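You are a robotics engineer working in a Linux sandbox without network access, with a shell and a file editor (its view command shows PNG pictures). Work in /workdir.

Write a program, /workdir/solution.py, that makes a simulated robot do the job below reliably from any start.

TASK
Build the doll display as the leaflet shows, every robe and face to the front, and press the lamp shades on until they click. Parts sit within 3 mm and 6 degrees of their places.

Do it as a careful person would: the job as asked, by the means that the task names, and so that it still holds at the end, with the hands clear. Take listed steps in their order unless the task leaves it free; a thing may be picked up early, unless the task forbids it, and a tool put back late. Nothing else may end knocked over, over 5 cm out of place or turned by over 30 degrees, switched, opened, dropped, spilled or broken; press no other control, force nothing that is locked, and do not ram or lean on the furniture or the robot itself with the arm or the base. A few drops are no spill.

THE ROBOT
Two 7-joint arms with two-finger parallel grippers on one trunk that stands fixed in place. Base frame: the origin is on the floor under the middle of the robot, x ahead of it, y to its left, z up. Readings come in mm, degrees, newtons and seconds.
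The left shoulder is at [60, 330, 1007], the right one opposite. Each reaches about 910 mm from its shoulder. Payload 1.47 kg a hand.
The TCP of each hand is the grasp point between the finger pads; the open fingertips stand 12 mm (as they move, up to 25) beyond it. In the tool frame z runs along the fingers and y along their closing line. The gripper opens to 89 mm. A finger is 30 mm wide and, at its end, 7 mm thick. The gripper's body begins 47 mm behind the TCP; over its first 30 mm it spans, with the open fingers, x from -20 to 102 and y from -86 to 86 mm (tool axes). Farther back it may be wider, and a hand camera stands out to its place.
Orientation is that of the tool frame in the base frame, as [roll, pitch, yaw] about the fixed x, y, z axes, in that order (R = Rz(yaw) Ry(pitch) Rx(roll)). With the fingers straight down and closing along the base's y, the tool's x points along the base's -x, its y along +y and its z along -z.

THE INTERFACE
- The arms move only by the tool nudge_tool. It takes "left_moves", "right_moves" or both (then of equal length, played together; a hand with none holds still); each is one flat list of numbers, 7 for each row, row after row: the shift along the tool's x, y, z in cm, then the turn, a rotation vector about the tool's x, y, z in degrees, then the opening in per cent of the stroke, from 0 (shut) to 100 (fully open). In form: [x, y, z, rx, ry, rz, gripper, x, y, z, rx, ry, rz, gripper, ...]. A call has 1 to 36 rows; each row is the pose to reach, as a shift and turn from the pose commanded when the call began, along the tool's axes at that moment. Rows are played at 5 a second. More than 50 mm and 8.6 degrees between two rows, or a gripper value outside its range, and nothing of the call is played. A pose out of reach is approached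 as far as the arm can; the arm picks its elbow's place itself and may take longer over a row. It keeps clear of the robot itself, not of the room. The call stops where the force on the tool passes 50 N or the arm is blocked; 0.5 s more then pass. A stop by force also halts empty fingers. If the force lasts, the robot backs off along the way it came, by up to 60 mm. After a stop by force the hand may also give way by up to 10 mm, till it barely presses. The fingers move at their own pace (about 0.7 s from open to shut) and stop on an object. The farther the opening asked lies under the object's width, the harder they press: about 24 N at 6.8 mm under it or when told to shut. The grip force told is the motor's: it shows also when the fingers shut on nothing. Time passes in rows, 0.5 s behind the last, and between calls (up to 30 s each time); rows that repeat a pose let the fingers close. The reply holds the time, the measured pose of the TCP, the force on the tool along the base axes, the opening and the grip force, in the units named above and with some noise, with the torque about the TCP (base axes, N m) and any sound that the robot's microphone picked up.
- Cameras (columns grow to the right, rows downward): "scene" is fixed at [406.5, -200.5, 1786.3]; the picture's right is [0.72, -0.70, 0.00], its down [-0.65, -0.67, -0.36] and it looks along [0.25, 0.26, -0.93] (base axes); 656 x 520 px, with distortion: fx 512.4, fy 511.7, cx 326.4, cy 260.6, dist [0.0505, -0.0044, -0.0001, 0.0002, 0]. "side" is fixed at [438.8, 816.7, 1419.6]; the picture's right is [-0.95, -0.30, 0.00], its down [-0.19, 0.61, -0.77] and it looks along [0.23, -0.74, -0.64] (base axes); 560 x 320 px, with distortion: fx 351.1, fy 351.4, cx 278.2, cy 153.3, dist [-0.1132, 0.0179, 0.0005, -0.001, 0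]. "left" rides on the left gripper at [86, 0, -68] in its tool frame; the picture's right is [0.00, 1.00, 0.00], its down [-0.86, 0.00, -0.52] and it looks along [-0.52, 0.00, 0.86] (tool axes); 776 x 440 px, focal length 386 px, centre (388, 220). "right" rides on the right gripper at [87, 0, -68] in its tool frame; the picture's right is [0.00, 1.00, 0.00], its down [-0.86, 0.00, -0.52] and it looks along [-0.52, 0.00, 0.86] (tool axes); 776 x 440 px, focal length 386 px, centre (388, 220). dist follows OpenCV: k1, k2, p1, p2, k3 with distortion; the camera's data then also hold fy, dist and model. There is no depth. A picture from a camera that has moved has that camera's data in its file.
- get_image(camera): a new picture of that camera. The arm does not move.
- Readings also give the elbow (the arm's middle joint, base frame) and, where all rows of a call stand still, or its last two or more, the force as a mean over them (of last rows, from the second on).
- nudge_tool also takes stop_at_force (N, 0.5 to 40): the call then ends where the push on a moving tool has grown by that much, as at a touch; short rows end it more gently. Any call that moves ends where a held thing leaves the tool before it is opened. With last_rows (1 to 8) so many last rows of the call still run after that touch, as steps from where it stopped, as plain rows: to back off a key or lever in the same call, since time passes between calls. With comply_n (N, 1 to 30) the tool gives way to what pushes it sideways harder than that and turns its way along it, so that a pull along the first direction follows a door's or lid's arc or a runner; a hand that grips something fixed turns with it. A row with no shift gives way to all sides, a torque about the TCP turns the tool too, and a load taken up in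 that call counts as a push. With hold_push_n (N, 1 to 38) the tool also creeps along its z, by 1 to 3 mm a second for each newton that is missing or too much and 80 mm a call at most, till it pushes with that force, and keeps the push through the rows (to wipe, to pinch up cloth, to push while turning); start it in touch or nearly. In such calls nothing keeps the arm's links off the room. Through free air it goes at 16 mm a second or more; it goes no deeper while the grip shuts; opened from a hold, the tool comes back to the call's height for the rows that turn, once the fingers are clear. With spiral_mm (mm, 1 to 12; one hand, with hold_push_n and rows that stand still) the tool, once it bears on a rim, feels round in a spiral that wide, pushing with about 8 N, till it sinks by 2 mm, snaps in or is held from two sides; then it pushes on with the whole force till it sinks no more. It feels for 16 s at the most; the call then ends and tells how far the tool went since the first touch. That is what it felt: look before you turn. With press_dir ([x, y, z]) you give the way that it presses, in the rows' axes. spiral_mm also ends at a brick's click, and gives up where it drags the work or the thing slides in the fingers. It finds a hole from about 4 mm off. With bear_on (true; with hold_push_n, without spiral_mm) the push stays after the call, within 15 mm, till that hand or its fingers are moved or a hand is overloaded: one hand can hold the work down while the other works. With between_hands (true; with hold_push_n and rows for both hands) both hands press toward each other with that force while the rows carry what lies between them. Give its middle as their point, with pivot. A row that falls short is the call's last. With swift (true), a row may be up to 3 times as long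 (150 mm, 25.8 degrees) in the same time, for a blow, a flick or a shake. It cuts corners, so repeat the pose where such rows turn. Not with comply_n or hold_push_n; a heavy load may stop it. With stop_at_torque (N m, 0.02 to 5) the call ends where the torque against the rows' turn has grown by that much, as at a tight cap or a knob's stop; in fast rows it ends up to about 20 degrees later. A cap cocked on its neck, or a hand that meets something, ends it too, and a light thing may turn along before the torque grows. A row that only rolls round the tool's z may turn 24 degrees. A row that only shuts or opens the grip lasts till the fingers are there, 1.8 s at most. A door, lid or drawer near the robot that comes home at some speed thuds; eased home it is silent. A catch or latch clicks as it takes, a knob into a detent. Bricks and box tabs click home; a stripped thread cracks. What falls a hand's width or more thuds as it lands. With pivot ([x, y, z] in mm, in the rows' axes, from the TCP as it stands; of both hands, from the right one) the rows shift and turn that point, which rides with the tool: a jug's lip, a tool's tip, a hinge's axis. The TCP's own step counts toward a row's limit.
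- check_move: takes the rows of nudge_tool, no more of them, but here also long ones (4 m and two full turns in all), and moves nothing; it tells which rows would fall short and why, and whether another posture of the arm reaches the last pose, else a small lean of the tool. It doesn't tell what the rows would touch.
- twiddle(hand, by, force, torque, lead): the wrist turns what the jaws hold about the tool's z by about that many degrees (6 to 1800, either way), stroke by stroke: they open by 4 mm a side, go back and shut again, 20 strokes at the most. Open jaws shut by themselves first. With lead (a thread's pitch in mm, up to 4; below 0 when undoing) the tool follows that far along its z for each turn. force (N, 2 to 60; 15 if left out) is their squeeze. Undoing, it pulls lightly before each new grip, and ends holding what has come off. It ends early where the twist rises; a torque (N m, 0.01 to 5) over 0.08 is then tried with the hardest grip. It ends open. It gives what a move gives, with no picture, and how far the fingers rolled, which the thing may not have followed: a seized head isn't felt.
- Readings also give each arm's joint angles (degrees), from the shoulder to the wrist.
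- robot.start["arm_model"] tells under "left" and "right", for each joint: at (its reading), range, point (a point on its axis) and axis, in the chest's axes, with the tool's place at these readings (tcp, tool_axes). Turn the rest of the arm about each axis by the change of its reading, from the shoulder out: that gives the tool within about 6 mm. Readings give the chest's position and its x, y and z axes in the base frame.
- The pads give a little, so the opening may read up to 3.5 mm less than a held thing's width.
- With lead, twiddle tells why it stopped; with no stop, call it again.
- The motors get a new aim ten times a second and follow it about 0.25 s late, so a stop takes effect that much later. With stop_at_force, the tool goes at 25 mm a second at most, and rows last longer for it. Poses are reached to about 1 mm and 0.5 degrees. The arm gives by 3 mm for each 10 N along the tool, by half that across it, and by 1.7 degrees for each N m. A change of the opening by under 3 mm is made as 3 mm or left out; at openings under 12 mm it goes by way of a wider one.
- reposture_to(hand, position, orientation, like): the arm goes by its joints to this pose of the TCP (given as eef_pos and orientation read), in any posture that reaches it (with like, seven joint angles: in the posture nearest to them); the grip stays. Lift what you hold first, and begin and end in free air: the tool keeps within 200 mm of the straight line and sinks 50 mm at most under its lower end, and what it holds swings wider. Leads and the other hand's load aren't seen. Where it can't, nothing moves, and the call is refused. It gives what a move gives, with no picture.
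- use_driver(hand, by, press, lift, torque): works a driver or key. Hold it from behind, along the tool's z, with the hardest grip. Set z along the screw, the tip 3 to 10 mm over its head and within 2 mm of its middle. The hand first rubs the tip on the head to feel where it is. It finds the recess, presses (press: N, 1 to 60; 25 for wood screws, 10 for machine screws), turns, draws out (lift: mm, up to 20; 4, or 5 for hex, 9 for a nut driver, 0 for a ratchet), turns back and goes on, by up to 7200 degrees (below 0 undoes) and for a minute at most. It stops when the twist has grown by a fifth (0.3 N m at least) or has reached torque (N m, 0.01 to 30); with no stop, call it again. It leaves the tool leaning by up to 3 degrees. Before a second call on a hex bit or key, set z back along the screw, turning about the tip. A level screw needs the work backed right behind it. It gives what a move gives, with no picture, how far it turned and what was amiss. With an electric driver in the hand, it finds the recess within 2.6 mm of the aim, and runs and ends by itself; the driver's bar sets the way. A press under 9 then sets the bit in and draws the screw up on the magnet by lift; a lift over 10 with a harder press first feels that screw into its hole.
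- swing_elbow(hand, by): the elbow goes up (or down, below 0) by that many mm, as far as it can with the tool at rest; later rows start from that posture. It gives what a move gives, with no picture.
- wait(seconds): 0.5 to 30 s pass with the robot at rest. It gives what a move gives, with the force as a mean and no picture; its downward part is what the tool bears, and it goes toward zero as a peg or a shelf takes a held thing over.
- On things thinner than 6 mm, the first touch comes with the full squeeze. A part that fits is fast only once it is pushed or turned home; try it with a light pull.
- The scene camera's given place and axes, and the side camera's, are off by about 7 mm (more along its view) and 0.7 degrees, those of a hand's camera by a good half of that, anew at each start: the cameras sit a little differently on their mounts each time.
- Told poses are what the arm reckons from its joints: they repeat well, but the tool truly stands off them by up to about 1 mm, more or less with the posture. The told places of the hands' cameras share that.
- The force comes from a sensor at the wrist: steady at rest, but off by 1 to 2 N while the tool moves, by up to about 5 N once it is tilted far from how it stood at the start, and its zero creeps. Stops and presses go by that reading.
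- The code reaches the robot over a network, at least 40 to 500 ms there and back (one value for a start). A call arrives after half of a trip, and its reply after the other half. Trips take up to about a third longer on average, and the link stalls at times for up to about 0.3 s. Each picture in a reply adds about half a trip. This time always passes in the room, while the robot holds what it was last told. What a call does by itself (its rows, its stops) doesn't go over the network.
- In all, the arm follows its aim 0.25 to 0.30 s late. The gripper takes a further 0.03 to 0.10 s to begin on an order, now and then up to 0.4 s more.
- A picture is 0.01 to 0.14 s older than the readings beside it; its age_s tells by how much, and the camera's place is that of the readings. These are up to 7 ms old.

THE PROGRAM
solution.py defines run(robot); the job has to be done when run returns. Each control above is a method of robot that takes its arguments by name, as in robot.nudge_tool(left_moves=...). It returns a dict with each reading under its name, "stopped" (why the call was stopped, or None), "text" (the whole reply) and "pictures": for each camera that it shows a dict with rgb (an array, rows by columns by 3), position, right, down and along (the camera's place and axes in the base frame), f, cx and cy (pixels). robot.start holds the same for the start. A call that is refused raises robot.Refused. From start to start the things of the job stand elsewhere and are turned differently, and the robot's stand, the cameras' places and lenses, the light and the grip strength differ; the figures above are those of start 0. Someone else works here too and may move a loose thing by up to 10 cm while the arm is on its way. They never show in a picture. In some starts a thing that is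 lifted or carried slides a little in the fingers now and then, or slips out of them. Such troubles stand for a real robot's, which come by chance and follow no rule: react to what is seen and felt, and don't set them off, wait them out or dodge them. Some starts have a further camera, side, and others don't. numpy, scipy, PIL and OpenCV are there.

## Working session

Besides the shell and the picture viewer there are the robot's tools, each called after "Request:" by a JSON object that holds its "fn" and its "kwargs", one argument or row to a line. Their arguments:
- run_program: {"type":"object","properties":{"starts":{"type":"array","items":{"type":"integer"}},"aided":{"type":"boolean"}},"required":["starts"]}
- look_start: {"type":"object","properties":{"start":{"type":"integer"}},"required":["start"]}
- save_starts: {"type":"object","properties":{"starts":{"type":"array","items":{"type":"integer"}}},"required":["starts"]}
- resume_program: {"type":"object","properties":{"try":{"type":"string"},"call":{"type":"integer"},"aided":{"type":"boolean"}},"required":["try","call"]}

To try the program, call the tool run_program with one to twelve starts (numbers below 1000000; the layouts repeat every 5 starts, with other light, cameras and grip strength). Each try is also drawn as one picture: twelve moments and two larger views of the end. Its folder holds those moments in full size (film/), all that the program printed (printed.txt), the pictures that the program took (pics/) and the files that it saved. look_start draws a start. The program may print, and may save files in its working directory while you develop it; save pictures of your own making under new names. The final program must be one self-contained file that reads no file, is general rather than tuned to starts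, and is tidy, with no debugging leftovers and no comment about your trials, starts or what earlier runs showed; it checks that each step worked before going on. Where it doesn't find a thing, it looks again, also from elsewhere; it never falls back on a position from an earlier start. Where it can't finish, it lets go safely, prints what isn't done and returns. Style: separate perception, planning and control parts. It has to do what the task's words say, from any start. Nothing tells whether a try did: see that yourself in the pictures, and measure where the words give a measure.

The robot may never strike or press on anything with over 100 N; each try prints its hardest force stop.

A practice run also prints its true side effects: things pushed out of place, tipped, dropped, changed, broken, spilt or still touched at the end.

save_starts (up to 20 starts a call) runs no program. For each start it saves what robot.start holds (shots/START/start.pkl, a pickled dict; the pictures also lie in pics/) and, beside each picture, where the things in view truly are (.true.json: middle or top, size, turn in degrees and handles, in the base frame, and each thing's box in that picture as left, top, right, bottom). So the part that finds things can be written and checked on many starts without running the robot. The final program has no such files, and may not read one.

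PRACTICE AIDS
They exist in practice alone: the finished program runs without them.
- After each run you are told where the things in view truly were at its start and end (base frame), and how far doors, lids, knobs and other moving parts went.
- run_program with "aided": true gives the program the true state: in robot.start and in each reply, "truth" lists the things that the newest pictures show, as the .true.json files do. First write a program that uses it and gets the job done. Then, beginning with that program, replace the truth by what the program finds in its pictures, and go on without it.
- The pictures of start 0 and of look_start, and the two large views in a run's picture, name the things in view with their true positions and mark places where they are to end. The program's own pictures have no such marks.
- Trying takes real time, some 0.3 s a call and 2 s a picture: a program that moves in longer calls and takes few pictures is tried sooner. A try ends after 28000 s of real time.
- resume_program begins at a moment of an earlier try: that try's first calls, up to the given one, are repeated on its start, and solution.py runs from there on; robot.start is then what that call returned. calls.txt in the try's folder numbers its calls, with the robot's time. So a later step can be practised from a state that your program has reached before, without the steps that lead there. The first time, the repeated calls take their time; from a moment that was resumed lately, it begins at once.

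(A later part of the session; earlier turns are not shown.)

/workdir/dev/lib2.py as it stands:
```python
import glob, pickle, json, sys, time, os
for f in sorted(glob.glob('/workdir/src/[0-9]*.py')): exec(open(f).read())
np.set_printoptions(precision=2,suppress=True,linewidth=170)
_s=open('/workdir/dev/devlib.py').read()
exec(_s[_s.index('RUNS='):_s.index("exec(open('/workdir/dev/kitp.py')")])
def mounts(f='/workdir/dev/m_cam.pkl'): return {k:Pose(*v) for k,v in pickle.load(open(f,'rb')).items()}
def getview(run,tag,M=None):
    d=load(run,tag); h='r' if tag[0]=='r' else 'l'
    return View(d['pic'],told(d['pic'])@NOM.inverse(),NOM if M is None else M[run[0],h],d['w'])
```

```bash
cd /workdir && cat src/2_kit.py
```

```text
# ------------------------------------------------------------------------------------------------ the kit

TABLE = 740.
OPEN = 88.8     # the fingers' widest opening
SPINS = 40      # steps in which a turn about a thing's axis is planned
UPRIGHT = 1.3   # the greatest lean that counts as none


def peg(radius, z, at, tone=unit([0, 1, 0.3])):
    return lathe([(radius, z), (radius, z + 8), (radius - 0.9, z + 11)], 'wood', tone, at, 16)


def dais_shape():
    size = (-80, 80), (-150, 150), (1, 19.6)
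    solids = [box(*size, 'black', None), box((-76, -12), (-95, 95), (19, 20.1), 'red', None)]
    solids += [peg(3.85, 19.7, (-46, y)) for y in (-60, 0, 60)] + [peg(4.9, 20, (26, y), LIGHT) for y in (-75, 75)]
    marks = lacquered(*size, DARK) + [frame((-76, -12), (-95, 95), 20.1, RED)]
    marks += [frame((64.9, 71.1), (y - 43.2, y + 43.2), 19.6, DARK) for y in (-90, 0, 90)]
    marks += [frame((-59.45, -32.55), (y - 13.45, y + 13.45), 19.6, ANY) for y in (-122, 122)]
    return Shape(solids, marks)


def step_shape():
    size = (-27.8, 27.8), (-134.8, 134.8), (0.5, 39.8)
    return Shape([box(*size, 'red', None)] + [peg(3.7, 39.8, (0, y)) for y in (-42, 42)],
                 lacquered(*size, RED) + [Mark(ring(4.5, 39.8, (0, y), 16), UP, DARK) for y in (-110, 110)])


def bore(radius):
    """The mouth of the hole in a thing's underside."""
    return Mark(ring(radius, 0, count=20)[::-1], -UP, DARK)


def body_shape(paint, radius, height, top, collar, sash):
    """A dome with holes. collar gives the latitude and the spread of the robe's V-shaped edges, sash where its apron ends."""
    waist, rise = height / 4, 0.75 * height
    profile = [(0.92 * radius, 0), (0.97 * radius, 0.04 * height), (0.992 * radius, 0.12 * height)]
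    profile += arc(radius, waist, 1.025 * rise, 0, int(np.degrees(np.arccos(4.2 / radius))))
    marks = [motif(radius, waist, rise, [(0, low), (wide, 70), (wide - 4.5, 77)], side * unit([0, 1, 1]))
             for (low, wide), side in zip(collar, (1, -1, 1))]
    hem, belt = np.degrees([10.6 / radius, 8.55 / radius])
    marks += [motif(radius, waist, rise, [(0, -18), (hem, -18), (belt, sash), (0, sash)], unit([0, 0.5, 1])), bore(4.15)]

    def white(points):
        longitude = np.degrees(np.abs(np.arctan2(points[:, 1], -points[:, 0])))
        latitude = np.degrees(np.arcsin(np.clip((points[:, 2] - waist) / rise, -1, 1)))
        low, wide = collar[0]
        return (longitude < wide * np.minimum(1, (latitude - low) / (70 - low))) | ((longitude < belt) & (latitude > -18) & (latitude < sash))

    return Shape([lathe(profile, paint)], marks + [Mark(ring(4.15, top, count=20), UP, DARK)], white)


def head_shape(headgear, marks):
    hairline = [(0, -70), (45, -58), (70, -32), (75.6, -10), (72.1, 6), (62, 24), (40, 40.8), (20, 47), (0, 49.5)]

    def white(points):
        radius = np.hypot(points[:, 0], points[:, 1])
        longitude, latitude = np.degrees([np.arctan2(points[:, 1], -points[:, 0]), np.arctan2(points[:, 2] - 27, radius)])
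        return (np.hypot(longitude / 74, (latitude + 11) / 59.5) < 1) & (radius > 4.5)

    return Shape([lathe(arc(12.6, 27, 12.6), 'black'), lathe([(2.6, 0), (4, 3), (4, 16)], 'wood', count=16), *headgear],
                 [motif(12.6, 27, 12.6, hairline, LIGHT), *marks], white)


def bare_head_shape():
    return head_shape([lathe(arc(4.7, 42, 4.7), 'black', DARK, count=16)], [Mark(ring(4.25, 44.5, count=20), UP, LIGHT)])


def hatted_head_shape():
    return head_shape([lathe([(8, 38), (4.06, 47)], 'black', DARK, count=20), box((5.4, 7), (-3.15, 3.15), (41, 62.4), 'black', DARK)],
                      [Mark(ring(4.06, 47, count=24), UP, LIGHT), frame((5.4, 7), (-3.15, 3.15), 62.4, LIGHT)])


def crowned_head_shape():
    star = ring(1, 49.9, count=24)
    star[:, :2] *= np.resize([11.75, 10.25, 8.8, 10.25], 25)[:, None]
    return head_shape([lathe([(5, 39), (11.4, 49.9)], 'gold', None, count=6)], [Mark(star, UP, unit([1, 0.8, 0]))])


def stem_shape():
    return Shape([lathe([(2.8, 0), (4.2, 3), (4.2, 13)], 'wood', count=16),
                  lathe([(11.85, 13), (11.85, 15.9), (5.5, 19)], 'black', DARK),
                  lathe([(5.5, 19), (5.5, 55)], 'black', count=24),
                  lathe([(5.5, 55), (9.87, 61.4), (9.87, 62.9)], 'black'),
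                  lathe([(3.1, 62.9), (3.1, 69), (2.1, 72.8)], 'gold', None, count=16)], [Mark(ring(2.1, 72.8, count=16), UP, LIGHT)])


def shade_shape():
    profile = [(9.6, 0), (14, 4), (15.8, 8), (17.1, 12), (17.4, 16.5), (17.45, 21), (16.3, 25), (13.6, 29.5), (12.6, 33)]
    stripe = [Mark(ring(17.42, z), ring(1, 0), side * unit([0.3, 1, 0.8]), 0.35) for z, side in ((16.4, -1), (19.6, 1))]
    return Shape([lathe(profile, 'white'), lathe([(11.45, 33), (11.45, 35.2)], 'black')], stripe + [bore(3.3)])


def leaf_shape():
    panel = [(-39.2, 3.2), (39.2, 3.2), (39.2, 150.6), (-39.2, 150.6), (-39.2, 3.2)]
    marks = [Mark([(2.94 * side, y, z) for y, z in panel[::side]], [side, 0, 0], unit([1, 0.6, -0.6]), 0.03) for side in (-1, 1)]
    return Shape([box((-2.6, 2.6), (-42.5, 42.5), (0, 154.5), 'gold')], marks + [frame((-2.4, 2.4), (-42.1, 42.1), 155, ANY)])


def tree_shape(paint, tone):
    """A pot and a crown, on which the blossoms or fruits lie in a golden spiral."""
    turns = rotation('ZY', 107 - 137.5 * np.arange(20), np.degrees(np.arccos(0.91 - 0.0435 * np.arange(20))))
    marks = [Mark(turn[:, 2] * [19.9, 19.9, 22.1] + 46 * UP + ring(2.2, 0, count=10) @ turn.T, turn[:, 2], unit(tone))
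             for turn in turns]
    return Shape([box((-13, 13), (-13, 13), (0, 21.3), 'wood'), lathe([(2.5, 21.3), (2.5, 34)], 'black', count=12),
                  lathe([(2.5, 31), (16.7, 38.2)] + arc(18.45, 46.2, 22.45, 0), paint)], marks, roughness=0.8)


@dataclass(frozen=True)
class Jaws:
    """The fingers' opening when they are shut on a thing, and when they come to it or leave it."""
    shut: float
    open: float


@dataclass(frozen=True, eq=False)
class Kind:
    """What is known of a sort of thing."""
    shape: Shape
    symmetry: int = 1          # so many turns about its axis serve alike
    jaws: Jaws = None          # for its usual grips
    bites: tuple = ()          # best first: height, offset toward the hand, pad's corner (1: the camera's), distance from its edges
    flanks: tuple = ()         # the same for when it has fallen over
    sides: tuple = (1, 0, 0)   # every nth of the hand's spins suits its sides, from which on, and what any other costs
    tilt: float = 45           # the hand's lean that shows it best
    entry: float = 0           # how far it slides into or onto its seat
    weight: float = 0.4        # newtons, at the most
    keyed: bool = False        # whether its seat takes it only when turned right
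    play: float = 0            # how far it may tip forward or back where it stands
    repose: float = 88         # its lean when it lies on the table
    holes: tuple = ()          # of a holder: where things stand in it


def body_kind(paint, large):
    if large:
        shape, bites = body_shape(paint, 25.9, 47, 46.35, [(35.9, 49.5), (47.6, 31.5), (53, 22.6)], 7.4), ((11.75, 0, -1, 6.7),)
        return Kind(shape, 1, Jaws(50.5, 61), bites, bites, entry=11)
    shape, bites = body_shape(paint, 21.9, 40, 39, [(29.8, 57), (43.1, 36.5), (49.8, 26.2)], 4.2), ((10, 0, -1, 5.5),)
    return Kind(shape, 1, Jaws(43, 53), bites, bites, entry=11)


def head_kind(shape):
    return Kind(shape, 1, Jaws(24.5, 35), ((27, 0, -1, 6),), ((27, 0, -1, 6), (27, 0, -1, 4), (27, 0, 0, 4)), (5, 0, 4), entry=15, repose=70)


def tree_kind(paint, tone):
    return Kind(tree_shape(paint, tone), 4, Jaws(37.2, 51), ((46, 0, -1, 12),), ((46, 0, -1, 8), (46, 0, 0, 7)), tilt=40, entry=6, keyed=True)


def holder_kind(x, y, height, mouth, holes):
    """A wooden block. Its holes come in the order in which it is packed."""
    mouths = [Mark(mouth + (*hole.p[:2], height), UP, DARK) for hole in holes]
    return Kind(Shape([box((-x, x), (-y, y), (0, height), 'wood')], [frame((-x, x), (-y, y), height, unit([1, 0.3, -0.3]))] + mouths), holes=holes)


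BARE_HEAD = head_kind(bare_head_shape())
STEP = Kind(step_shape(), 2, Jaws(56, 67), ((24, 0, -1, 12), (24, 22, -1, 12)), ((24, 0, 0, 8),), (20, 10, np.inf),
            entry=11, weight=3, keyed=True)
STEM = Kind(stem_shape(), SPINS, Jaws(12, 33), ((40, 0, 1, 5),), ((36, 0, 0, 5), (36, 0, 0, 3.5)), tilt=28, entry=13)
SHADE = Kind(shade_shape(), SPINS, Jaws(34.4, 44), ((18.5, 0, -1, 10),), ((18.5, 0, -1, 7), (18.5, 0, 0, 6)), entry=9.5)
LEAF = Kind(leaf_shape(), 2, Jaws(85.5, OPEN), ((143, 0, -1, 7), (147, 0, -1, 5), (149, 0, -1, 4)),
            ((143, 0, -1, 1.7), (143, 0, 1, 1.2), (135, 0, 0, 1.2), (105, 0, 1, 1.2), (70, 0, 0, 1.2), (20, 0, 0, 1.2)),
            (20, 0, np.inf), 30, 14, keyed=True, play=4, repose=90)

# The things that parts stand on or in; they stay where they are.
FIXTURES = {
    'dais': Kind(dais_shape()),
    'rack': holder_kind(52.5, 74.7, 22, frame((-43.8, 43.8), (-3.5, 3.5), 0, DARK).points,
                        [Pose((0, y, 6), rotation('xyz', 0, lean, 90)) for y, lean in ((-44.7, -3), (45, 3), (0, 3))]),
    'head block': holder_kind(45, 75, 24, ring(4.5, 0, count=20),
                              [Pose((x, y, 8.4)) for x, y in ((-26, -28), (-26, 28), (26, 56), (26, 0), (26, -56))]),
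    'stem block': holder_kind(25, 55, 22, ring(4.6, 0, count=20), [Pose((0, -28, 9)), Pose((0, 28, 9))]),
}

# The leaflet's steps in their order: the part, its kind, its holder, what it goes on, and where.
LEAFLET = [
    ('step', STEP, None, 'dais', (26, 0, 20)),
    ('blue body', body_kind('blue', True), None, 'step', (0, 42, 40)),
    ('purple body', body_kind('purple', True), None, 'step', (0, -42, 40)),
    ('hatted head', head_kind(hatted_head_shape()), 'head block', 'blue body', (0, 0, 31)),
    ('crowned head', head_kind(crowned_head_shape()), 'head block', 'purple body', (0, 0, 31)),
    ('right stem', STEM, 'stem block', 'step', (0, -110, 27)),
    ('left stem', STEM, 'stem block', 'step', (0, 110, 27)),
    ('left shade', SHADE, None, 'left stem', (0, 0, 63)),
    ('right shade', SHADE, None, 'right stem', (0, 0, 63)),
    ('right leaf', LEAF, 'rack', 'dais', (68, -90, 6)),
    ('left leaf', LEAF, 'rack', 'dais', (68, 90, 6)),
    ('middle leaf', LEAF, 'rack', 'dais', (68, 0, 6)),
    ('pink body', body_kind('pink', False), None, 'dais', (-46, 60, 20)),
    ('yellow body', body_kind('yellow', False), None, 'dais', (-46, 0, 20)),
    ('green body', body_kind('green', False), None, 'dais', (-46, -60, 20)),
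    ('left bare head', BARE_HEAD, 'head block', 'pink body', (0, 0, 24)),
    ('middle bare head', BARE_HEAD, 'head block', 'yellow body', (0, 0, 24)),
    ('right bare head', BARE_HEAD, 'head block', 'green body', (0, 0, 24)),
    ('green tree', tree_kind('green', (1, 0, -0.3)), None, 'dais', (-46, 122, 14)),
    ('pink tree', tree_kind('pink', (0, 1, 0.7)), None, 'dais', (-46, -122, 14)),
]


# ------------------------------------------------------------------------------------------------ the hand

def fingertip(width):
    """How far beyond the TCP the fingers end at an opening."""
    return np.sqrt(55 ** 2 - (width / 2 - 8.93) ** 2) - 29.76


def slab(half, y, root, end, round_off):
    """A layer of a finger, with rounded corners at its end."""
    corner = [(half - round_off * (1 - np.cos(a)), end - round_off * (1 - np.sin(a))) for a in np.radians([0, 30, 60, 90])]
    return Solid([(side * x, face, z) for x, z in corner + [(half, root)] for side in (-1, 1) for face in y], 'black', DARK)


@lru_cache(200)
def fingers_shape(width):
    """Both fingers in the tool frame: pad, plate, bar and knuckle."""
    tip, solids = fingertip(width), []
    for side in (-1, 1):
        def layer(inner, outer):
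            return side * (width / 2 + inner), side * (width / 2 + outer)
        solids += [slab(14.7, layer(0, 1.8), tip - 40, tip - 0.9, 2.8), slab(15.85, layer(1.8, 6.9), tip - 38, tip, 3.2),
                   slab(7.7, layer(6.9, 13.9), tip - 40, tip - 8.5, 4), box((-19, 19), layer(2, 24), (tip - 56, tip - 35), 'black', None)]
    return Shape(solids)


@lru_cache(200)
def hand_cloud(width, whole=True):
    """Points all over the whole hand, or only its fingers, in the tool frame."""
    def tapered(*levels):
        return Solid([(i * x, j * y, z) for x, y, z in levels for i in (-1, 1) for j in (-1, 1)])
    fingers = fingers_shape(width).solids
    bulk = [tapered((20, width / 2 + 25, fingertip(width) - 45), (22, width / 2 + 44, -62), (22, width / 2 + 44, -76)),
            tapered((23, 54, -45), (40, 46, -150)), box((-56, -30), (-18, 18), (-119, -79)),
            box((20, 109), (-17, 17), (-100, -63)), lathe([(44, -150), (44, -280)], count=12)] if whole else []
    return np.concatenate([solid.points for solid in fingers + bulk] + [solid.surface(6)[0] for solid in fingers]
                          + [solid.surface(14)[0] for solid in bulk]).astype(np.float32)


def leaning(heading, tilt):
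    """The hand's rotation with its fingers tilted from straight down toward a heading, the camera on the upper side."""
    return rotation('ZY', heading, -np.asarray(tilt)) @ np.diag([1., -1, -1])
```

```bash
cd /workdir && cat src/6_control.py
```

```text
# ------------------------------------------------------------------------------------------------ control

class Trouble(Exception):
    """Something isn't as planned; the step begins anew after a fresh look."""


def told_camera(picture):
    return Pose(picture['position'], Rotation.from_matrix(np.c_[picture['right'], picture['down'], picture['along']]).as_matrix())


class Arm:
    """One arm with its gripper and its camera."""

    def __init__(self, robot, hand):
        self.robot, self.hand, self.side = robot, hand, 1 if hand == 'left' else -1
        self.chain, self.opening, self.jaws, self.snapped = Chain(robot.start, hand), OPEN, None, False
        self.note(robot.start)
        self.mount = self.pose.inverse() @ told_camera(robot.start['pictures'][hand])
        self.parking = Pose((450, 400 * self.side, 1080), leaning(0, 20))

    def note(self, reply, aim=None):
        """Takes in the readings. The joints move in steps, so the commanded pose is reckoned mainly from the last aim."""
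        self.pose = Pose(reply[f'{self.hand}_eef_pos'], rotation('xyz', *reply[f'{self.hand}_orientation']))
        self.width, self.force = reply[f'{self.hand}_width'], np.array(reply[f'{self.hand}_contact_force'])
        self.joints = np.radians(reply[f'{self.hand}_joint angles'])
        self.snapped |= 'snap' in reply['text']
        reached = aim and not reply['stopped'] and np.linalg.norm(aim.p - self.pose.p) < 2.5 and np.linalg.norm(aim.turn_to(self.pose)) < 1
        self.commanded = aim.toward(self.pose, 0.3) if reached else self.pose
        return reply

    @property
    def gripping(self):
        """Whether the fingers stand as far apart as their load is wide."""
        return abs(self.width - self.jaws.shut) < 4

    def rows(self, poses):
        steps = [self.commanded.inverse() @ pose for pose in poses]
        rows = [[*step.p / 10, *Pose().turn_to(step), 100 * self.opening / OPEN] for step in steps]
        return {f'{self.hand}_moves': np.ravel(rows).tolist()}

    def can_follow(self, poses):
        poses = poses[::-1][::1 + len(poses) // 30][::-1]
        return 'every row is in reach' in self.robot.check_move(**self.rows(poses))['text']

    def move(self, *goals, pace=30, rest=1, **options):
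        """Goes straight from goal to goal, by pace mm a row at most; returns the last reply."""
        poses = [self.commanded]
        for goal in goals:
            last = poses[-1]
            count = int(max(np.linalg.norm(goal.p - last.p) / pace, np.linalg.norm(last.turn_to(goal)) / 6)) + 1
            poses += [last.toward(goal, (k + 1) / count) for k in range(count)]
        poses = poses[1:] + poses[-1:] * rest
        for first in range(0, len(poses), 36):
            some = poses[first:first + 36]
            reply = self.note(self.robot.nudge_tool(**self.rows(some), **options), some[-1])
            if reply['stopped']:
                break
        return reply

    def set_fingers(self, opening):
        self.opening = opening
        self.move(rest=3)

    def swing_to(self, goal, q):
        """Goes to a pose by the joints, into a posture like q; tells whether it could."""
        try:
            orientation = Rotation.from_matrix(goal.R).as_euler('xyz', degrees=True)
            self.note(self.robot.reposture_to(hand=self.hand, position=goal.p.tolist(), orientation=orientation.tolist(),
                                              like=np.degrees(q).tolist()), goal)
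        except self.robot.Refused:
            return False
        return True

    def aimed(self, target, distance, heading, tilt):
        """The tool pose from which the camera looks at a point."""
        camera = Pose(R=leaning(heading, tilt)) @ self.mount
        return Pose(target - distance * camera.R[:, 2] - camera.p, leaning(heading, tilt))

    def look(self):
        return View(self.robot.get_image(camera=self.hand)['pictures'][self.hand], self.pose, self.mount, self.width)


class Builder:
    """Carries out the leaflet's steps and checks each of them."""
    # Where the left hand's camera looks to see its half of the table: x, y, distance, heading and tilt.
    STATIONS = [(590, 400, 400, 0, 31), (760, 380, 400, 10, 45), (620, 280, 390, -10, 52), (560, 150, 400, -15, 31),
                (720, 40, 360, -65, 35), (740, 100, 380, 5, 55)]
    # The same for a look at the display, with a point in the dais's frame.
    CLOSE_UPS = [((0, 70, 60), 260, -25, 60), ((0, -10, 60), 260, 0, 62), ((0, -70, 60), 260, 10, 60), ((50, 0, 120), 220, -10, 40)]
    # The left hand's headings and tilts for a close look from several sides, the most telling first.
    SIDES = [(0, 60), (-75, 55), (0, 25), (60, 55), (-110, 45), (-40, 40), (30, 50), (0, 45), (-40, 65)]
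    PROBES = np.r_[np.zeros((2, 3)), ring(1.2, 0, count=4)[:-1], ring(2.2, 0, count=6)[:-1]]

    def __init__(self, robot):
        self.arms, self.scene = [Arm(robot, hand) for hand in ('left', 'right')], Scene()
        self.planner, self.attempts, self.searches = Planner(self.scene, self.arms), Counter(), 0

    # -- moving about

    def glide(self, arm, goal):
        """Takes the tool over the things to a pose, or to as near above it as is clear; tells whether it found a way."""
        if np.linalg.norm(goal.p - arm.pose.p) < 3 and np.linalg.norm(arm.pose.turn_to(goal)) < 2:
            return True
        route = next(filter(arm.can_follow, self.planner.routes(arm, goal)), None)
        stopped = route and arm.move(*route)['stopped']
        if stopped:
            raise Trouble(stopped)
        return bool(route)

    def swing(self, arm, goal, posture):
        """Rises clear of everything and goes by the joints to above a pose, ready to come down in a posture."""
        chain, aloft = arm.chain, self.planner.aloft
        if arm.pose.p[2] < CRUISE - 10 and not any(self.glide(arm, aloft(arm, arm.pose, spare)) for spare in (15, 80, 160)):
            return
        goal = aloft(arm, goal)
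        posture = next((q for q in (chain.follow(posture, goal), chain.solve(goal)) if q is not None), chain.SEED)
        for share in (0.5, 0.3, 0.3):
            if arm.swing_to(goal, posture):
                break
            between = arm.joints + share * (posture - arm.joints)
            arm.swing_to(aloft(arm, chain.forward(between)[0]), between)

    def park(self, arm):
        if np.linalg.norm(arm.pose.p - arm.parking.p) > 20 or np.linalg.norm(arm.pose.turn_to(arm.parking)) > 10:
            self.swing(arm, arm.parking, None)
            if np.linalg.norm(arm.pose.p - arm.parking.p) > 20:
                self.glide(arm, arm.parking)

    def travel(self, arm, goal, posture=None, below=0):
        """Like glide, from anywhere, with the other arm out of the way.

        It arrives in an agile posture, or one like the given, in which the forearm has room to go so much below the goal.
        """
        self.park(self.arms[1 - self.arms.index(arm)])
        chain, terrain = arm.chain, Terrain(self.scene.bodies())
        arrival, wanted = chain.follow(arm.joints, goal), chain.follow(posture, goal)
        if wanted is None:
            wanted = chain.solve(goal)
        suits = arrival is not None
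        if suits and wanted is not None and np.abs(arrival - wanted).max() > 0.05:
            alike = np.abs(arrival - wanted).max() < 0.25 or (posture is None and chain.agility(arrival) > 0.5 * chain.agility(wanted))
            suits = alike and terrain.admits(goal(chain.bulk(arrival)) - below * UP)
        if not (suits and self.glide(arm, goal)):
            self.swing(arm, goal, wanted)
            if not self.glide(arm, goal):
                raise Trouble('the hand found no way')

    # -- looking round

    def visit(self, arm, stations):
        """Pictures from those of the tool poses that the hand can get to."""
        arm.opening, views = OPEN, []
        for station in stations:
            with suppress(Trouble):
                self.travel(arm, station, arm.chain.solve(station))
                arm.move()
                views.append(arm.look())
        return views

    def tour(self, arm):
        """Pictures of a hand's half of the table; each new search takes them from somewhere else."""
        shift, turn = (((0, 0), 0), ((30, 50), 25), ((-20, -50), -20))[self.searches % 3]
        return self.visit(arm, [arm.aimed(np.r_[(np.add(place, shift)) * (1, arm.side), TABLE], distance, (heading + turn) * arm.side, tilt)
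                                for *place, distance, heading, tilt in self.STATIONS])

    def circle(self, point):
        """Close pictures of the spot under a point from several sides, by the free hand that gets to most of them."""
        def stations(arm):
            poses = [arm.aimed(np.r_[point[:2], TABLE + 25], 250, heading * arm.side, tilt) for heading, tilt in self.SIDES]
            return [pose for pose in poses if arm.chain.solve(pose) is not None][:4]

        arms = [arm for arm in self.arms if not self.scene.held_by(arm)]
        arm = max(arms, key=lambda arm: len(stations(arm)) + arm.side * point[1] / 500)
        return self.visit(arm, stations(arm))

    def calibrate(self, arm):
        """Finds out how the camera sits on the hand; returns the pictures taken for it."""
        views = self.tour(arm)
        hand_view, dais = fingers_view(views), self.scene.dais
        arm.mount = hand_view.camera
        if self.scene.find(dais, [view.remounted(arm.mount) for view in views]):
            near = self.scene.best_views(dais.shape, dais.pose, [view.remounted(arm.mount) for view in views], 6)
            arm.mount = MountFit(hand_view, dais.shape, dais.pose, near).mount
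        return [view.remounted(arm.mount) for view in views]

    def inspect(self):
        """Looks the display over. What bears something and has no front can't have shifted by itself."""
        arm, dais = self.arms[0], self.scene.dais
        views = self.visit(arm, [arm.aimed(dais.pose(point), *way) for point, *way in self.CLOSE_UPS])
        for thing in [dais] + [part for part in self.scene.parts if part.kind.symmetry == 1 or len(self.scene.stack(part)) == 1]:
            if not self.scene.confirm(thing, views) and not self.scene.find(thing, views):
                thing.seated = False

    # -- handling

    def sight(self, thing, views, **slack):
        if not self.scene.track(thing, views, **slack):
            self.scene.respin(thing, views)
            if not self.scene.track(thing, views, **slack):
                thing.miss()
                raise Trouble(f"the {thing.name} isn't where it was")
        thing.missed = None

    def check_hold(self, arm, thing):
        if not arm.gripping:
            thing.miss()
            raise Trouble("it isn't in the fingers")

    def plan(self, thing, back=False):
        if back:
            return Transfer(thing.base, None, thing.base.jaws, thing.pose, thing.local.inverse(), *thing.origin)
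        transfer = self.planner.transfer(thing)
        if transfer is None:
            raise Trouble('no grip suits it')
        return transfer

    def hover(self, thing):
        """Brings a hand over a thing, ready to take it, and looks at it from there; returns the transfer."""
        transfer = self.plan(thing)
        for _ in range(3):
            arm, before = transfer.arm, thing.pose
            goal = before @ transfer.grip
            arm.jaws, arm.opening, below = transfer.jaws, transfer.jaws.open, thing.top + 35 - goal.p[2]
            self.travel(arm, goal.shifted(below * UP), transfer.posture, below)
            views = [arm.look()]
            self.scene.respin(thing, views)
            self.sight(thing, views)
            if np.linalg.norm(thing.pose.p - before.p) < 4 and np.linalg.norm(before.turn_to(thing.pose)) < 8:
                return transfer
            transfer = self.plan(thing)
        raise Trouble("it can't be made out")

    def grip(self, thing, transfer):
        """Brings the open fingers down round a thing, centres them on it and shuts them."""
        arm, goal = transfer.arm, transfer.taking(thing.pose)
        arm.move(goal.shifted((thing.top + 28 - goal.p[2]) * UP))
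        arm.move(goal, pace=5, stop_at_force=3)
        if arm.pose.p[2] > goal.p[2] + 2.5:
            raise Trouble('the fingers met something')
        self.sight(thing, [arm.look()], reach=1.5, rise=0.3)
        arm.move(transfer.taking(thing.pose), rest=3)
        arm.snapped, unloaded = False, arm.force[2]
        arm.set_fingers(0)
        self.check_hold(arm, thing)
        return unloaded

    def pick(self, thing, transfer):
        """Grips a thing, rights it so that it doesn't bind in its seat, and lifts it. The weight tells if the seat comes along."""
        arm, unloaded = transfer.arm, self.grip(thing, transfer)
        base, pose = thing.base, thing.pose
        righted = arm.commanded.turned((pose.tilt < 10) * np.degrees(np.cross(pose.R[:, 2], UP)), pose(thing.kind.entry / 2 * UP))
        thing.origin = base, thing.local
        thing.put(pose, arm)
        reply = arm.move(righted, righted.shifted((thing.kind.entry + 8) * UP), pace=4, rest=3, stop_at_force=15)
        self.check_hold(arm, thing)
        if base and (reply['stopped'] or unloaded - arm.force[2] > sum(part.kind.weight for part in self.scene.stack(thing)) + 0.7):
            arm.move(righted, pace=2, stop_at_force=5)
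            arm.set_fingers(arm.jaws.open)
            thing.put(pose, base)
            raise Trouble("it didn't come free")
        thing.clicked = False

    def sight_held(self, arm, thing):
        view = arm.look()
        self.check_hold(arm, thing)
        if not self.scene.track_held(thing, view):
            self.scene.respin(thing, [view])
            if not self.scene.track_held(thing, view):
                raise Trouble("it can't be made out in the fingers")
        view.riders += self.scene.load(thing, thing.pose)
        return view

    def aim(self, arm, thing, back):
        """Brings a held thing over its place, and looks at both on the way in; returns the transfer."""
        transfer, views = self.plan(thing, back), []
        for _ in range(5):
            below = thing.kind.entry - transfer.sink + 6
            goal = (transfer.target @ transfer.grip).shifted(below * UP)
            self.travel(arm, goal if views else goal.shifted(40 * np.cross(goal.R[:, 1], UP)), below=below)
            if views:
                arm.move(goal, pace=5, stop_at_force=3)
            views.append(self.sight_held(arm, thing))
            if transfer.base and self.scene.in_sight(transfer.base, views):
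                self.sight(transfer.base, views)
            transfer = self.plan(thing, back)
            way = goal.inverse() @ (transfer.target @ transfer.grip).shifted((thing.kind.entry - transfer.sink + 6) * UP)
            distance = np.linalg.norm(way.p) + np.linalg.norm(Pose().turn_to(way))
            if distance > 40:
                views = []
            elif distance < 6 and len(views) > 1:
                return transfer
        raise Trouble("it can't be lined up with its place")

    def place(self, thing, back=False):
        """Carries a held thing to its place, or back, and sets it down. Where it meets a rim, it tries again close by."""
        arm = thing.base
        self.sight_held(arm, thing)
        for offset in self.PROBES:
            transfer = self.aim(arm, thing, back)
            if self.insert(arm, thing, (transfer.target @ transfer.grip).shifted(offset), transfer.sink):
                break
        else:
            raise Trouble("it didn't go in")
        self.check_hold(arm, thing)
        thing.put(thing.pose.shifted(-transfer.sink * UP), transfer.base)
        self.release(arm, thing)

    def insert(self, arm, thing, goal, sink):
        """Lowers the tool till the held thing bears or may sink; tells whether it has entered its seat, and rises again if not."""
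        entry = thing.kind.entry - sink
        arm.move(Pose((*goal.p[:2], arm.commanded.p[2]), goal.R), goal.shifted((entry + 4) * UP), pace=3)
        arm.move(goal.shifted(-12 * UP) if sink < 1 else goal, pace=1.2, stop_at_force=6)
        if arm.pose.p[2] < goal.p[2] + entry - min(4, entry / 2):
            return True
        arm.move(arm.pose.shifted(8 * UP), pace=4)
        return False

    def click(self, arm, shade):
        """Pushes a gripped shade down, harder and harder till it snaps. Under load the tool yields forward, so it aims a little back."""
        start = arm.commanded
        way = start.R.T @ (0.12 * np.cross(start.R[:, 1], UP) - UP)
        for force in (16, 20, 24, 28):
            if not arm.snapped:
                arm.move(rest=10, hold_push_n=force, press_dir=unit(way).tolist())
        shade.clicked |= arm.snapped
        arm.move(start.shifted(-1.5 * arm.snapped * UP), pace=3)

    def release(self, arm, thing):
        if thing.kind is SHADE and thing.entered:
            self.click(arm, thing)
        self.withdraw(arm, thing)

    def withdraw(self, arm, thing):
        """Opens the fingers, rises and looks how a thing stands."""
        arm.set_fingers(arm.jaws.open)
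        arm.move(Pose((*arm.commanded.p[:2], thing.top + 35), arm.commanded.R), pace=10)
        self.check_stand(thing, [arm.look()])

    def check_stand(self, thing, views):
        """Measures whether a thing leans. A leaf's foot is bound to its slot, and its neighbours may have been brushed."""
        if thing.kind is not LEAF or thing.base is None:
            return self.sight(thing, views, lean=3)
        self.sight(thing, views, reach=0.5, rise=0.05)
        for other in self.scene.parts:
            if other.kind is LEAF and other.entered and 0 < np.linalg.norm(other.pose.p - thing.pose.p) < 100:
                self.scene.track(other, views, reach=0.2, rise=0.05)

    def touch_up(self, thing):
        """With the shut fingers, pushes the top of a tipped leaf back over its foot, or presses a part that sticks lightly home."""
        upper = max(self.scene.stack(thing), key=lambda part: part.top)
        crest, aimed = upper.shape.height * UP, upper.home(upper.shape.height * UP)
        arm, posture, touch = self.planner.touch(aimed)
        arm.jaws, arm.opening = upper.kind.jaws, upper.kind.jaws.open
        self.travel(arm, touch.shifted(30 * UP), posture, 30)
        self.check_stand(thing, [arm.look()])
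        if thing.done and thing.pose.tilt < UPRIGHT / 2:
            return
        arm.set_fingers(0)
        if thing.kind is LEAF and thing.seated:
            overhang = (thing.pose(crest) - thing.home(crest)) * (1, 1, 0)
            end = touch.shifted(thing.home(crest) - aimed + 8 * unit(overhang) - 4 * UP)
            start = end.shifted(overhang + 4 * unit(overhang))
            arm.move(start.shifted(30 * UP), start, pace=5, stop_at_force=4)
            arm.move(end, pace=0.8, rest=3, stop_at_force=4)
        else:
            touch = touch.shifted(upper.pose(crest) - aimed)
            arm.move(touch.shifted(25 * UP), touch.shifted(-(thing.kind.entry + 6) * UP), pace=1.5, stop_at_force=4)
        arm.move(arm.commanded.shifted(30 * UP), pace=5)
        thing.put(Pose.upright(thing.home.p, thing.pose.yaw), thing.base)
        self.withdraw(arm, thing)

    def put_back(self, thing):
        """Returns a held thing to where it was taken from; by feel alone if it can't be done by sight."""
        with suppress(Trouble):
            self.place(thing, back=True)
        if thing.held:
            arm, transfer = thing.base, self.plan(thing, back=True)
            goal = transfer.target @ transfer.grip
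            self.travel(arm, goal.shifted(30 * UP))
            arm.move(goal.shifted(-15 * UP), pace=1.5, stop_at_force=5)
            thing.put(thing.pose, transfer.base)
            self.withdraw(arm, thing)

    # -- the job

    def next_part(self):
        """The first part that isn't done. One that is in its seat and just doesn't get any better is passed over."""
        return next((thing for thing in self.scene.parts if not thing.done and not (thing.entered and self.attempts[thing] >= 9)), None)

    def advance(self, thing):
        """Does what a part needs next."""
        for other in self.scene.parts:
            if other.held and other is not thing:
                self.put_back(other)
        if not thing.known:
            raise Trouble("it wasn't seen")
        if thing.held:
            return self.place(thing) if self.attempts[thing] % 3 else self.put_back(thing)
        if thing.entered and thing.kind is not SHADE and (not thing.seated or thing.pose.tilt > UPRIGHT):
            return self.touch_up(thing)
        transfer = self.hover(thing)
        if thing.done:
            return
        if thing.entered and thing.kind is SHADE:
            self.grip(thing, transfer)
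            return self.release(transfer.arm, thing)
        self.pick(thing, transfer)
        self.place(thing)

    def recover(self, thing):
        """Takes the hands clear and looks at everything anew. Unless the thing slipped, it is to be handled otherwise."""
        for arm in self.arms:
            held = self.scene.held_by(arm)
            if held and not arm.gripping:
                held.miss()
            if not self.scene.held_by(arm):
                arm.set_fingers(min(OPEN, arm.width + 8) if arm.opening == 0 else arm.opening)
                arm.move(arm.commanded.shifted(np.clip(TABLE + 130 - arm.pose.p[2], 0, 60) * UP), pace=5, stop_at_force=8)
        if thing.known:
            self.planner.shun()
        self.survey([view for arm in self.arms if not self.scene.held_by(arm) for view in self.tour(arm)])
        self.searches += 1

    def survey(self, views):
        """Brings the scene up to date, with close looks at where things were missed and at those that lie about."""
        missed = {thing: thing.missed for thing in self.scene.parts if thing.missed is not None}
        views = views + [view for point in missed.values() for view in self.circle(point)]
        self.scene.update(views)
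        for thing in self.scene.parts:
            if thing.known and thing.base is None and not thing.seated and np.linalg.norm(thing.middle - missed.get(thing, 0)) > 60:
                self.scene.find(thing, views + self.circle(thing.middle))

    def begin(self):
        self.survey([view for arm in self.arms for view in self.calibrate(arm)])

    def assemble(self):
        """Works through the leaflet; tells whether it got to the end."""
        while thing := self.next_part():
            if self.attempts[thing] >= 14:
                return False
            self.attempts[thing] += 1
            try:
                self.advance(thing)
            except Trouble as trouble:
                print(f'{thing.name}: {trouble}')
                self.recover(thing)
        return True

    def build(self):
        self.begin()
        for _ in range(3):
            if not self.assemble():
                break
            self.inspect()
            if not self.next_part():
                break
        for thing in self.scene.parts:
            if thing.held:
                with suppress(Trouble):
                    self.put_back(thing)
            if not thing.done:
                print(f'Not done: {thing.name}')
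        for arm in self.arms:
            with suppress(Trouble):
                self.park(arm)


def run(robot):
    Builder(robot).build()
```

```bash
cd /workdir && cat dev/dbg.py; cat dev/lib3.py
```

```text
# ======================= dev hooks =======================
import pickle, time, traceback, sys, os
np.set_printoptions(precision=1,suppress=True,linewidth=200)
_LOG=open('log.txt','w',buffering=1); _T0=time.time(); _ST=dict(n=0,t=0,calls=0,truth=None)
def log(*a): print('[%4d %4.0f c%d]'%(time.time()-_T0,_ST['t'],_ST['calls']),*a,file=_LOG)
_print=print
def print(*a,**k):
    _print(*a,**k)
    if 'file' not in k: log('PRINT',*a)
def ht(R): return '(%d,%d)'%(round(np.degrees(np.arctan2(R[0,1],-R[1,1]))),round(np.degrees(np.arcsin(R[2,0]))))
import warnings; warnings.simplefilter('ignore')
def eul(R): return Rotation.from_matrix(R).as_euler('xyz',degrees=True)
class Spy:
    def __init__(s,r): s.r=r; s.start=r.start; s.Refused=r.Refused
    def __getattr__(s,n):
        def f(**k):
            _ST['calls']+=1
            try: r=getattr(s.r,n)(**k)
            except s.Refused as e: log('REFUSED',n,str(e)[:150]); raise
            _ST['t']=r.get('time',_ST['t'])
            if n=='get_image': _ST['truth']=r.get('truth')
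            o={a:b for a,b in k.items() if not a.endswith('moves')}
            if n=='check_move' and 'every row is in reach' not in r['text']: log('   check:',r['text'][:300].replace('\n',' | '))
            if n=='reposture_to' and _ST['b'].scene.held_by(_ST['b'].arms[k['hand']=='right']): log('   SWING WITH LOAD')
            if n=='reposture_to' and VERBOSE: log('   repo',np.array(r[k['hand']+'_eef_pos']),np.array(k['like']).astype(int),np.array(r[k['hand']+'_joint angles']).astype(int))
            if n=='nudge_tool':
                h='left' if 'left_moves' in k else 'right'
                extra=[l.replace('the force on the tool changed by as much as was asked','FORCE').replace('; the commanded pose is now the measured one','') for l in r['text'].split('\n') if not l.startswith(('left_','right_','time','chest','truth')) and 'joints allow' not in l]
                if 'press_dir' in o: o.pop('press_dir')
                if 'hold_push_n' in o or o.get('stop_at_force',0) not in (0,3,15) or r['stopped'] or VERBOSE: log('   nudge',h[0],len(k[h+'_moves'])//7,o,np.array(r[h+'_eef_pos']),'F',np.array(r[h+'_contact_force']),np.array(r[h+'_joint angles']).astype(int) if VERBOSE else '','w%.1f'%r[h+'_width'],' | '.join(extra)[:330])
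                elif any('heard' in l for l in extra): log('   sound',extra)
            return r
        return f
VERBOSE=False
def _wrap(cls,name,after):
    old=getattr(cls,name)
    def new(*a,**k):
        r=old(*a,**k); after(r,*a,**k); return r
    setattr(cls,name,new)
def _looked(v,arm):
    _ST['n']+=1; v.n=_ST['n']; v.picture['n']=v.n
    sc=_ST['b'].scene
    st={n:(t.pose.p,t.pose.R,getattr(t.base,'name',getattr(t.base,'hand',None))) for n,t in sc.things.items() if t.known}
    pickle.dump(dict(pic=v.picture,tool=(v.tool.p,v.tool.R),mount=(arm.mount.p,arm.mount.R),w=v.width,hand=arm.hand,state=st,truth=_ST['truth']),open('v%03d.pkl'%v.n,'wb'))
    log('  look',v.n,arm.hand[0],arm.pose.p,ht(arm.pose.R),'w%.1f'%arm.width,'ag%d'%arm.chain.agility(arm.joints))
_wrap(Arm,'look',_looked)
def _true(thing,pose):
    T=_ST['truth']
    if isinstance(T,dict): T=T.get('things')
    if not T: return ''
    key={'hatted':'hatted','crowned':'crowned'}.get(thing.name.split()[0],thing.name.split()[-1])
    c=pose(thing.shape.centre); L=[t for t in T if key in t['name']]
    if not L: return ''
    t=min(L,key=lambda t:np.linalg.norm(np.array(t['centre'])-c))
    if np.linalg.norm(np.array(t['centre'])-c)>25: return ''
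    return 'TRUE d%s foot %g yaw %g tilt %g'%(np.array(t['centre'][:2])-c[:2],t['foot_top_z'][0],wrap(t['yaw']+90),t['tilt'])
_acc=Scene.accept
def _accept(s,thing,fit,*a):
    before=thing.pose; r=_acc(s,thing,fit,*a); d=before.inverse()@fit.pose
    ns=[v.picture.get('n') for _,v in fit.sights]
    log('  fit',thing.name,'held' if thing.held else '',ns,'OK' if r else 'FAIL','%.2f/%d'%(fit.score,fit.count),'d',fit.pose.p-before.p,eul(d.R),'at',fit.pose.p,eul(fit.pose.R),_true(thing,fit.pose))
    pickle.dump((thing.name,ns,fit.pose.p,fit.pose.R,fit.score),_FITS); _FITS.flush()
    return r
_FITS=open('fits.pkl','wb')
Scene.accept=_accept
_wrap(Scene,'find',lambda r,s,t,v:log('  find',t.name,r,*((t.pose.p,eul(t.pose.R)) if r else ())))
_wrap(Planner,'transfer',lambda r,s,t,*a:(t.held and r and r.base is t.support and not r.sink>1) or log('  plan',t.name,*((r.arm.hand,ht((t.pose@r.grip).R),ht((r.target@r.grip).R),getattr(r.base,'name',None),r.target.p,round(r.target.yaw,1),'grip',r.grip.p,eul(r.grip.R),'PINCH %s'%r.jaws if r.jaws!=t.kind.jaws else '') if r else ['NONE'])))
_wrap(Builder,'pick',lambda r,s,t,tr:log('  lifted',t.base.force))
_wrap(Builder,'withdraw',lambda r,s,a,t,*x,**k:log('  PLACED',t.name,'seated',t.seated,'turn %.1f'%t.turn))
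_wrap(Arm,'set_fingers',lambda r,a,o:log('   fingers',o,'w%.1f'%a.width,a.pose.p,'F',a.force))
_wrap(Builder,'calibrate',lambda r,s,a:(pickle.dump((a.mount.p,a.mount.R),open('mount_%s.pkl'%a.hand,'wb')),log('  mount',a.mount.p,eul(a.mount.R))))
_ins=Builder.insert
def _insert(s,arm,thing,goal,sink):
    log('  insert',thing.name,'goal',goal.p)
    try: return _ins(s,arm,thing,goal,sink)
    finally: log('  inserted, tool-goal',arm.pose.p-goal.p,'F',arm.force)
Builder.insert=_insert
_fp=Builder.advance
def _advance(s,thing):
    log('=====',thing.name,s.attempts[thing]); _save(s); return _fp(s,thing)
Builder.advance=_advance
_np=Builder.next_part
def _next(s):
    if not ONLY: return _np(s)
    return next((t for t in s.scene.parts if any(o in t.name for o in ONLY) and not t.done and not (t.entered and s.attempts[t]>=9)),None)
Builder.next_part=_next
_insp=Builder.inspect
def _inspect(s):
    log('===== inspect'); _save(s); return _insp(s)
Builder.inspect=_inspect
ONLY=[]; RESUME=None; LIMIT=2
class Enough(Exception): pass
_rec=Builder.recover
def _recover(s,*a,**k):
    _ST['rec']=_ST.get('rec',0)+1
    if _ST['rec']>LIMIT: raise Enough()
    _save(s); return _rec(s,*a,**k)
Builder.recover=_recover
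def _save(b):
    S=dict(things={n:(getattr(t.base,'name',getattr(t.base,'hand',None)),t.local and (t.local.p,t.local.R),{k:v for k,v in vars(t).items() if isinstance(v,(bool,int,np.bool_))}) for n,t in b.scene.things.items()},
           origins={n:(getattr(t.origin[0],'name',None),t.origin[1].p,t.origin[1].R) for n,t in b.scene.things.items() if t.origin},
           jaws=[a.jaws and (a.jaws.shut,a.jaws.open) for a in b.arms],missed={n:t.missed for n,t in b.scene.things.items()},arms=[((a.mount.p,a.mount.R),a.opening) for a in b.arms],start=_ST['start'])
    pickle.dump(S,open('state_c%d.pkl'%_ST['calls'],'wb'))
def _load(spy):
    import glob
    global RESUME
    if isinstance(RESUME,list): RESUME=min(RESUME,key=lambda r:abs(float(open('/workdir/runs/%s/calls.txt'%r[0]).read().split('\n')[r[1]-1].split()[1])-spy.start['time']))
    S=pickle.load(open(glob.glob('/workdir/runs/%s*/state_c%d.pkl'%RESUME)[0],'rb')); now=spy.start; spy.start=_ST['start']=S['start']
    b=Builder(spy); _ST['calls']=RESUME[1]; now=spy.r.wait(seconds=.5); _ST['calls']+=1
    for a,(m,o) in zip(b.arms,S['arms']):
        a.note(now); a.mount=Pose(*m); a.opening=o; pickle.dump(m,open('mount_%s.pkl'%a.hand,'wb'))
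    for n,(base,loc,v) in S['things'].items():
        t=b.scene.things[n]; t.base={**b.scene.things,'left':b.arms[0],'right':b.arms[1]}.get(base); t.local=loc and Pose(*loc); vars(t).update(v)
    for n,(base,p,R) in S.get('origins',{}).items(): b.scene.things[n].origin=b.scene.things.get(base),Pose(p,R)
    for n,m in S.get('missed',{}).items(): b.scene.things[n].missed=m
    for a,j in zip(b.arms,S.get('jaws',[None]*2)): a.jaws=Jaws(*j) if j else (b.scene.held_by(a) or b.scene.parts[0]).kind.jaws
    b.begin=lambda:None
    return b
MAIN=lambda b:b.build()
# practice drops: the fingers are opened on the way
DROP=0; DROPS='.'; _DR=dict(rng=None,done=set(),skip=set())
_gl=Builder.glide
def _glide(s,arm,goal):
    import re
    t=s.scene.held_by(arm)
    if DROP and t and t.name not in _DR['done'] and np.linalg.norm(goal.p[:2]-arm.pose.p[:2])>45:
        _DR['done'].add(t.name); rng=_DR['rng']=_DR['rng'] or np.random.default_rng(int(1e3*abs(np.sum(_ST['start']['left_eef_pos'])+np.sum(_ST['start']['pictures']['left']['position'])))+SEED)
        route=next(filter(arm.can_follow,s.planner.routes(arm,goal)),None)
        if route and rng.uniform()<DROP and re.search(DROPS,t.name):
            k=1+int(rng.uniform()*(len(route)-1)); rows=arm.rows(route[:k+2])[arm.hand+'_moves']
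            if k+2>35: rows=arm.rows(route[:k+2][1::2])[arm.hand+'_moves']
            for j in (1,2,3):
                if len(rows)>=7*j+7: rows[-7*(j-1)-1]=min(100,100*(arm.width+14)/OPEN)
            rows[-1]=min(100,100*(arm.width+14)/OPEN)
            try: arm.note(arm.robot.nudge_tool(**{arm.hand+'_moves':rows}))
            except arm.robot.Refused: return _gl(s,arm,goal)
            log('  DROP',t.name,'at',t.pose.p); arm.move(rest=3); _ST['rec']=-LIMIT*0; raise Trouble('dropped')
    return _gl(s,arm,goal)
Builder.glide=_glide; SEED=0
0 and _wrap(Planner,'shove',lambda r,s,t:log('  SHOVE',*((r[0].hand,r[2].p,r[3].p-r[2].p,ht(r[2].R)) if r else ['NONE'])))
def drops(b):
    b.begin()
    for t in b.scene.parts:
        if ONLY and not any(o in t.name for o in ONLY): continue
        if t.support is not b.scene.dais and not t.support.done: continue
        _ST['rec']=0; stuck=0
        try:
            while not t.done and b.attempts[t]<10 and stuck<2:
                b.attempts[t]+=1
                try: b.advance(t)
                except Trouble as e:
                    print(t.name,':',e); stuck+=('no grip' in str(e))*2
                    if stuck<2: b.recover(t)
        except Enough: pass
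        if not t.done: print('FAILED',t.name)
        elif b.attempts[t]>1: log('  RECOVERED',t.name,b.attempts[t])
    for a in b.arms: b.park(a)
def run(robot):
    _ST['start']=robot.start
    b=_ST['b']=_load(Spy(robot)) if RESUME else Builder(Spy(robot))
    try: MAIN(b)
    except Enough: print('ENOUGH')
    except Exception: print(traceback.format_exc()[-900:])
    log('END')
exec(open('/workdir/dev/lib2.py').read())
class A:
    def __init__(s,st,h):
        s.hand=h; s.side=1 if h=='left' else -1; s.chain=Chain(st,h); s.width=OPEN
        s.pose=Pose(st[h+'_eef_pos'],rotation('xyz',*st[h+'_orientation'])); s.joints=np.radians(st[h+'_joint angles'])
def ht(R): return round(np.degrees(np.arctan2(R[0,1],-R[1,1]))),round(np.degrees(np.arcsin(R[2,0])))
def state(run,c):
    import glob
    S=pickle.load(open(glob.glob('/workdir/runs/%s*/state_c%d.pkl'%(run,c))[0],'rb')); sc=Scene(); arms=[A(S['start'],h) for h in('left','right')]
    for n,(base,loc,v) in S['things'].items():
        t=sc.things[n]; t.base={**sc.things,'left':arms[0],'right':arms[1]}.get(base); t.local=loc and Pose(*loc); vars(t).update(v)
    return sc,arms,Planner(sc,arms),S['start']
```

```bash
cd /workdir && grep -l "PINCH" runs/041*/log.txt; grep -h "plan step" runs/041*/log.txt | cut -c1-200; cat dev/u3.py; cat dev/ed.py; cat dev/g.sh
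```

```text
runs/041_start73/log.txt
runs/041_start74/log.txt
runs/041_start75/log.txt
[ 136   56 c50]   plan step left (-90,35) (-92,35) dais [750.8  57.1 760. ] -2.4 grip [ 0.   2.6 33. ] [-180.  -35.  -90.] 
[ 263  188 c139]   plan step left (-87,35) (-92,35) dais [751.   57.1 760. ] -2.4 grip [ 0.   2.6 33. ] [-180.  -35.  -90.] 
[ 373  317 c228]   plan step right (40,40) (37,40) dais [751.9  57.  760. ] -2.2 grip [ -4.2 -45.4  71.4] [180.  -40.   39.4] PINCH Jaws(shut=8, open=15)
[ 147   63 c53]   plan step left (85,35) (-85,35) dais [758.   65.5 760. ] 5.0 grip [ 0.   2.6 33. ] [-180.  -35.  -90.] 
[ 152   76 c50]   plan step left (-80,35) (-92,35) dais [741.   62.6 760. ] -2.5 grip [ 0.   2.6 33. ] [-180.  -35.  -90.] 
[ 152   68 c53]   plan step left (83,35) (-88,35) dais [754.5  49.4 760. ] -177.6 grip [-0.  -2.6 33. ] [180. -35.  90.] 
[ 377  304 c206]   plan step left (-97,35) (-88,35) dais [754.7  49.1 760. ] 2.4 grip [ 0.  24.6 33. ] [-180.  -35.  -90.] 
# offline: random lying poses along the carry, multi-step plans
exec(open('/workdir/dev/lib3.py').read())
import re
def starts(run):
    out={}
    for l in open('/workdir/runs/%s/log.txt'%run):
        m=re.search(r'c(\d+)\] ===== (.*) 1$',l)
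        if m: out.setdefault(m.group(2),int(m.group(1)))
    return out
rng=np.random.default_rng(int(sys.argv[3]) if len(sys.argv)>3 else 0)
def tilts(n):
    if 'hatted' in n: return [68,87,100]
    if 'crowned' in n: return [68,95]
    if 'head' in n: return [68,68,118]
    if 'shade' in n: return [90,90,180]
    if 'leaf' in n: return [90]
    return [{'body':87,'stem':93,'tree':83}[n.split()[-1]]]
stat={}
for k in range(int(sys.argv[2])):
    run='036_start%d'%rng.choice([45,47,48,49,43,50,52]); S=starts(run)
    n=rng.choice([n for n in S if re.search(sys.argv[1],n) and n!='step'])
    sc,arms,pl,st=state(run,S[n]); t=sc.things[n]; T=Terrain(sc.bodies(t))
    for _ in range(600):
        R=rotation('ZYZ',rng.uniform(0,360),rng.choice(tilts(n)),0 if 'leaf' in n else rng.uniform(0,360))
        u=rng.uniform(); c=t.pose.p*u+t.home.p*(1-u)+rng.normal(size=3)*(110 if 'leaf' in n else 40); c[2]=0
        P=Pose(c-R@t.shape.centre*(1,1,0)+UP*(TABLE-(t.shape.points@R[2]).min()),R); pts=P(np.r_[t.shape.points,t.shape.spots[0]])
        H=T.maps[1][T.cells(pts)]
        if 520<c[0]<850 and np.ptp(H)<1.5 and H.max()<765: P=P.shifted((H.max()-TABLE)*UP); break
    else: continue
    t.put(P,None); line='%s %s at %s top->%d tilt %d:'%(run[-2:],n,c[:2].astype(int),np.degrees(np.arctan2(R[1,2],R[0,2])),P.tilt); t0=time.time(); ok=False
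    for j in range(8):
        tr=pl.transfer(t)
        if tr is None: 
            cl=P(t.shape.points); gap=min((o.distance(p.inverse()(cl)).min(),i) for i,(o,p) in enumerate(sc.bodies(t)))
            line+=' NONE gap %.0f %s'%(gap[0],[(j.shut,len(g),int(m.max(initial=-99).clip(-99))) for j,g,m in pl.holds(t,T)]); pickle.dump((run,S[n],n,t.pose.p,t.pose.R),open('/tmp/none%s_%d.pkl'%(sys.argv[3],k),'wb')); line+=' k%d'%k; break
        if tr.jaws!=t.kind.jaws: line+=' P%d'%tr.jaws.shut
        a,b=t.pose@tr.grip,tr.target@tr.grip
        f=tr.arm.chain.follow(tr.posture,b)
        line+=' %s%s>%s%s%s'%(tr.arm.hand[0],ht(a.R),ht(b.R),'' if f is not None else '*',(tr.base.name[:6] if tr.base else 'lie' if tr.target.tilt>30 else 'tab'))
        P=tr.target.shifted(-tr.sink*UP)
        if P.tilt>30 and 'head' in n:
            R=P.R; d=min(t.pose.tilt,100 if 'bare' not in n else 68)-70; ax=unit(np.cross(UP,R[:,2])); P=P.turned(d*ax,P(27*UP))
        t.put(P,tr.base)
        if tr.base is t.support and abs(t.turn)<3: ok=True; break
    stat.setdefault(n.split()[-1],[]).append(ok)
    if not ok or len(sys.argv)>4: print(line.replace(', ',','),'%.0fs'%(time.time()-t0),flush=True)
print({k:'%d/%d'%(sum(v),len(v)) for k,v in stat.items()})
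def sub(f,a,b):
    import glob
    f=glob.glob(f'/workdir/src/{f}*')[0] if isinstance(f,int) else f
    s=open(f).read(); assert s.count(a)==1,(f,a,s.count(a)); open(f,'w').write(s.replace(a,b))
def span(f,a,b,new):
    import glob
    f=glob.glob(f'/workdir/src/{f}*')[0] if isinstance(f,int) else f
    s=open(f).read(); assert s.count(a)==1,(f,a,s.count(a)); i=s.index(a); j=s.index(b,i) if b else len(s); open(f,'w').write(s[:i]+new+s[j:])
#!/bin/bash
# g.sh run name : the story of one thing
grep -nE "(DROP|plan|PLACED|find|PRINT|RECOVERED|=====|FAILED) $2" runs/$1/log.txt | sed -E 's/\[ *[0-9]+ +[0-9]+ (c[0-9]+)\] */\1 /; s/  +/ /g; s/\[ /[/g; s/ grip .*PINCH/ PINCH/; s/ grip .*//' | awk '!(/plan/ && p==$2){print} {p=$2}' | tail -n +2 | cut -c1-${W:-120} | head -${3:-30}
```

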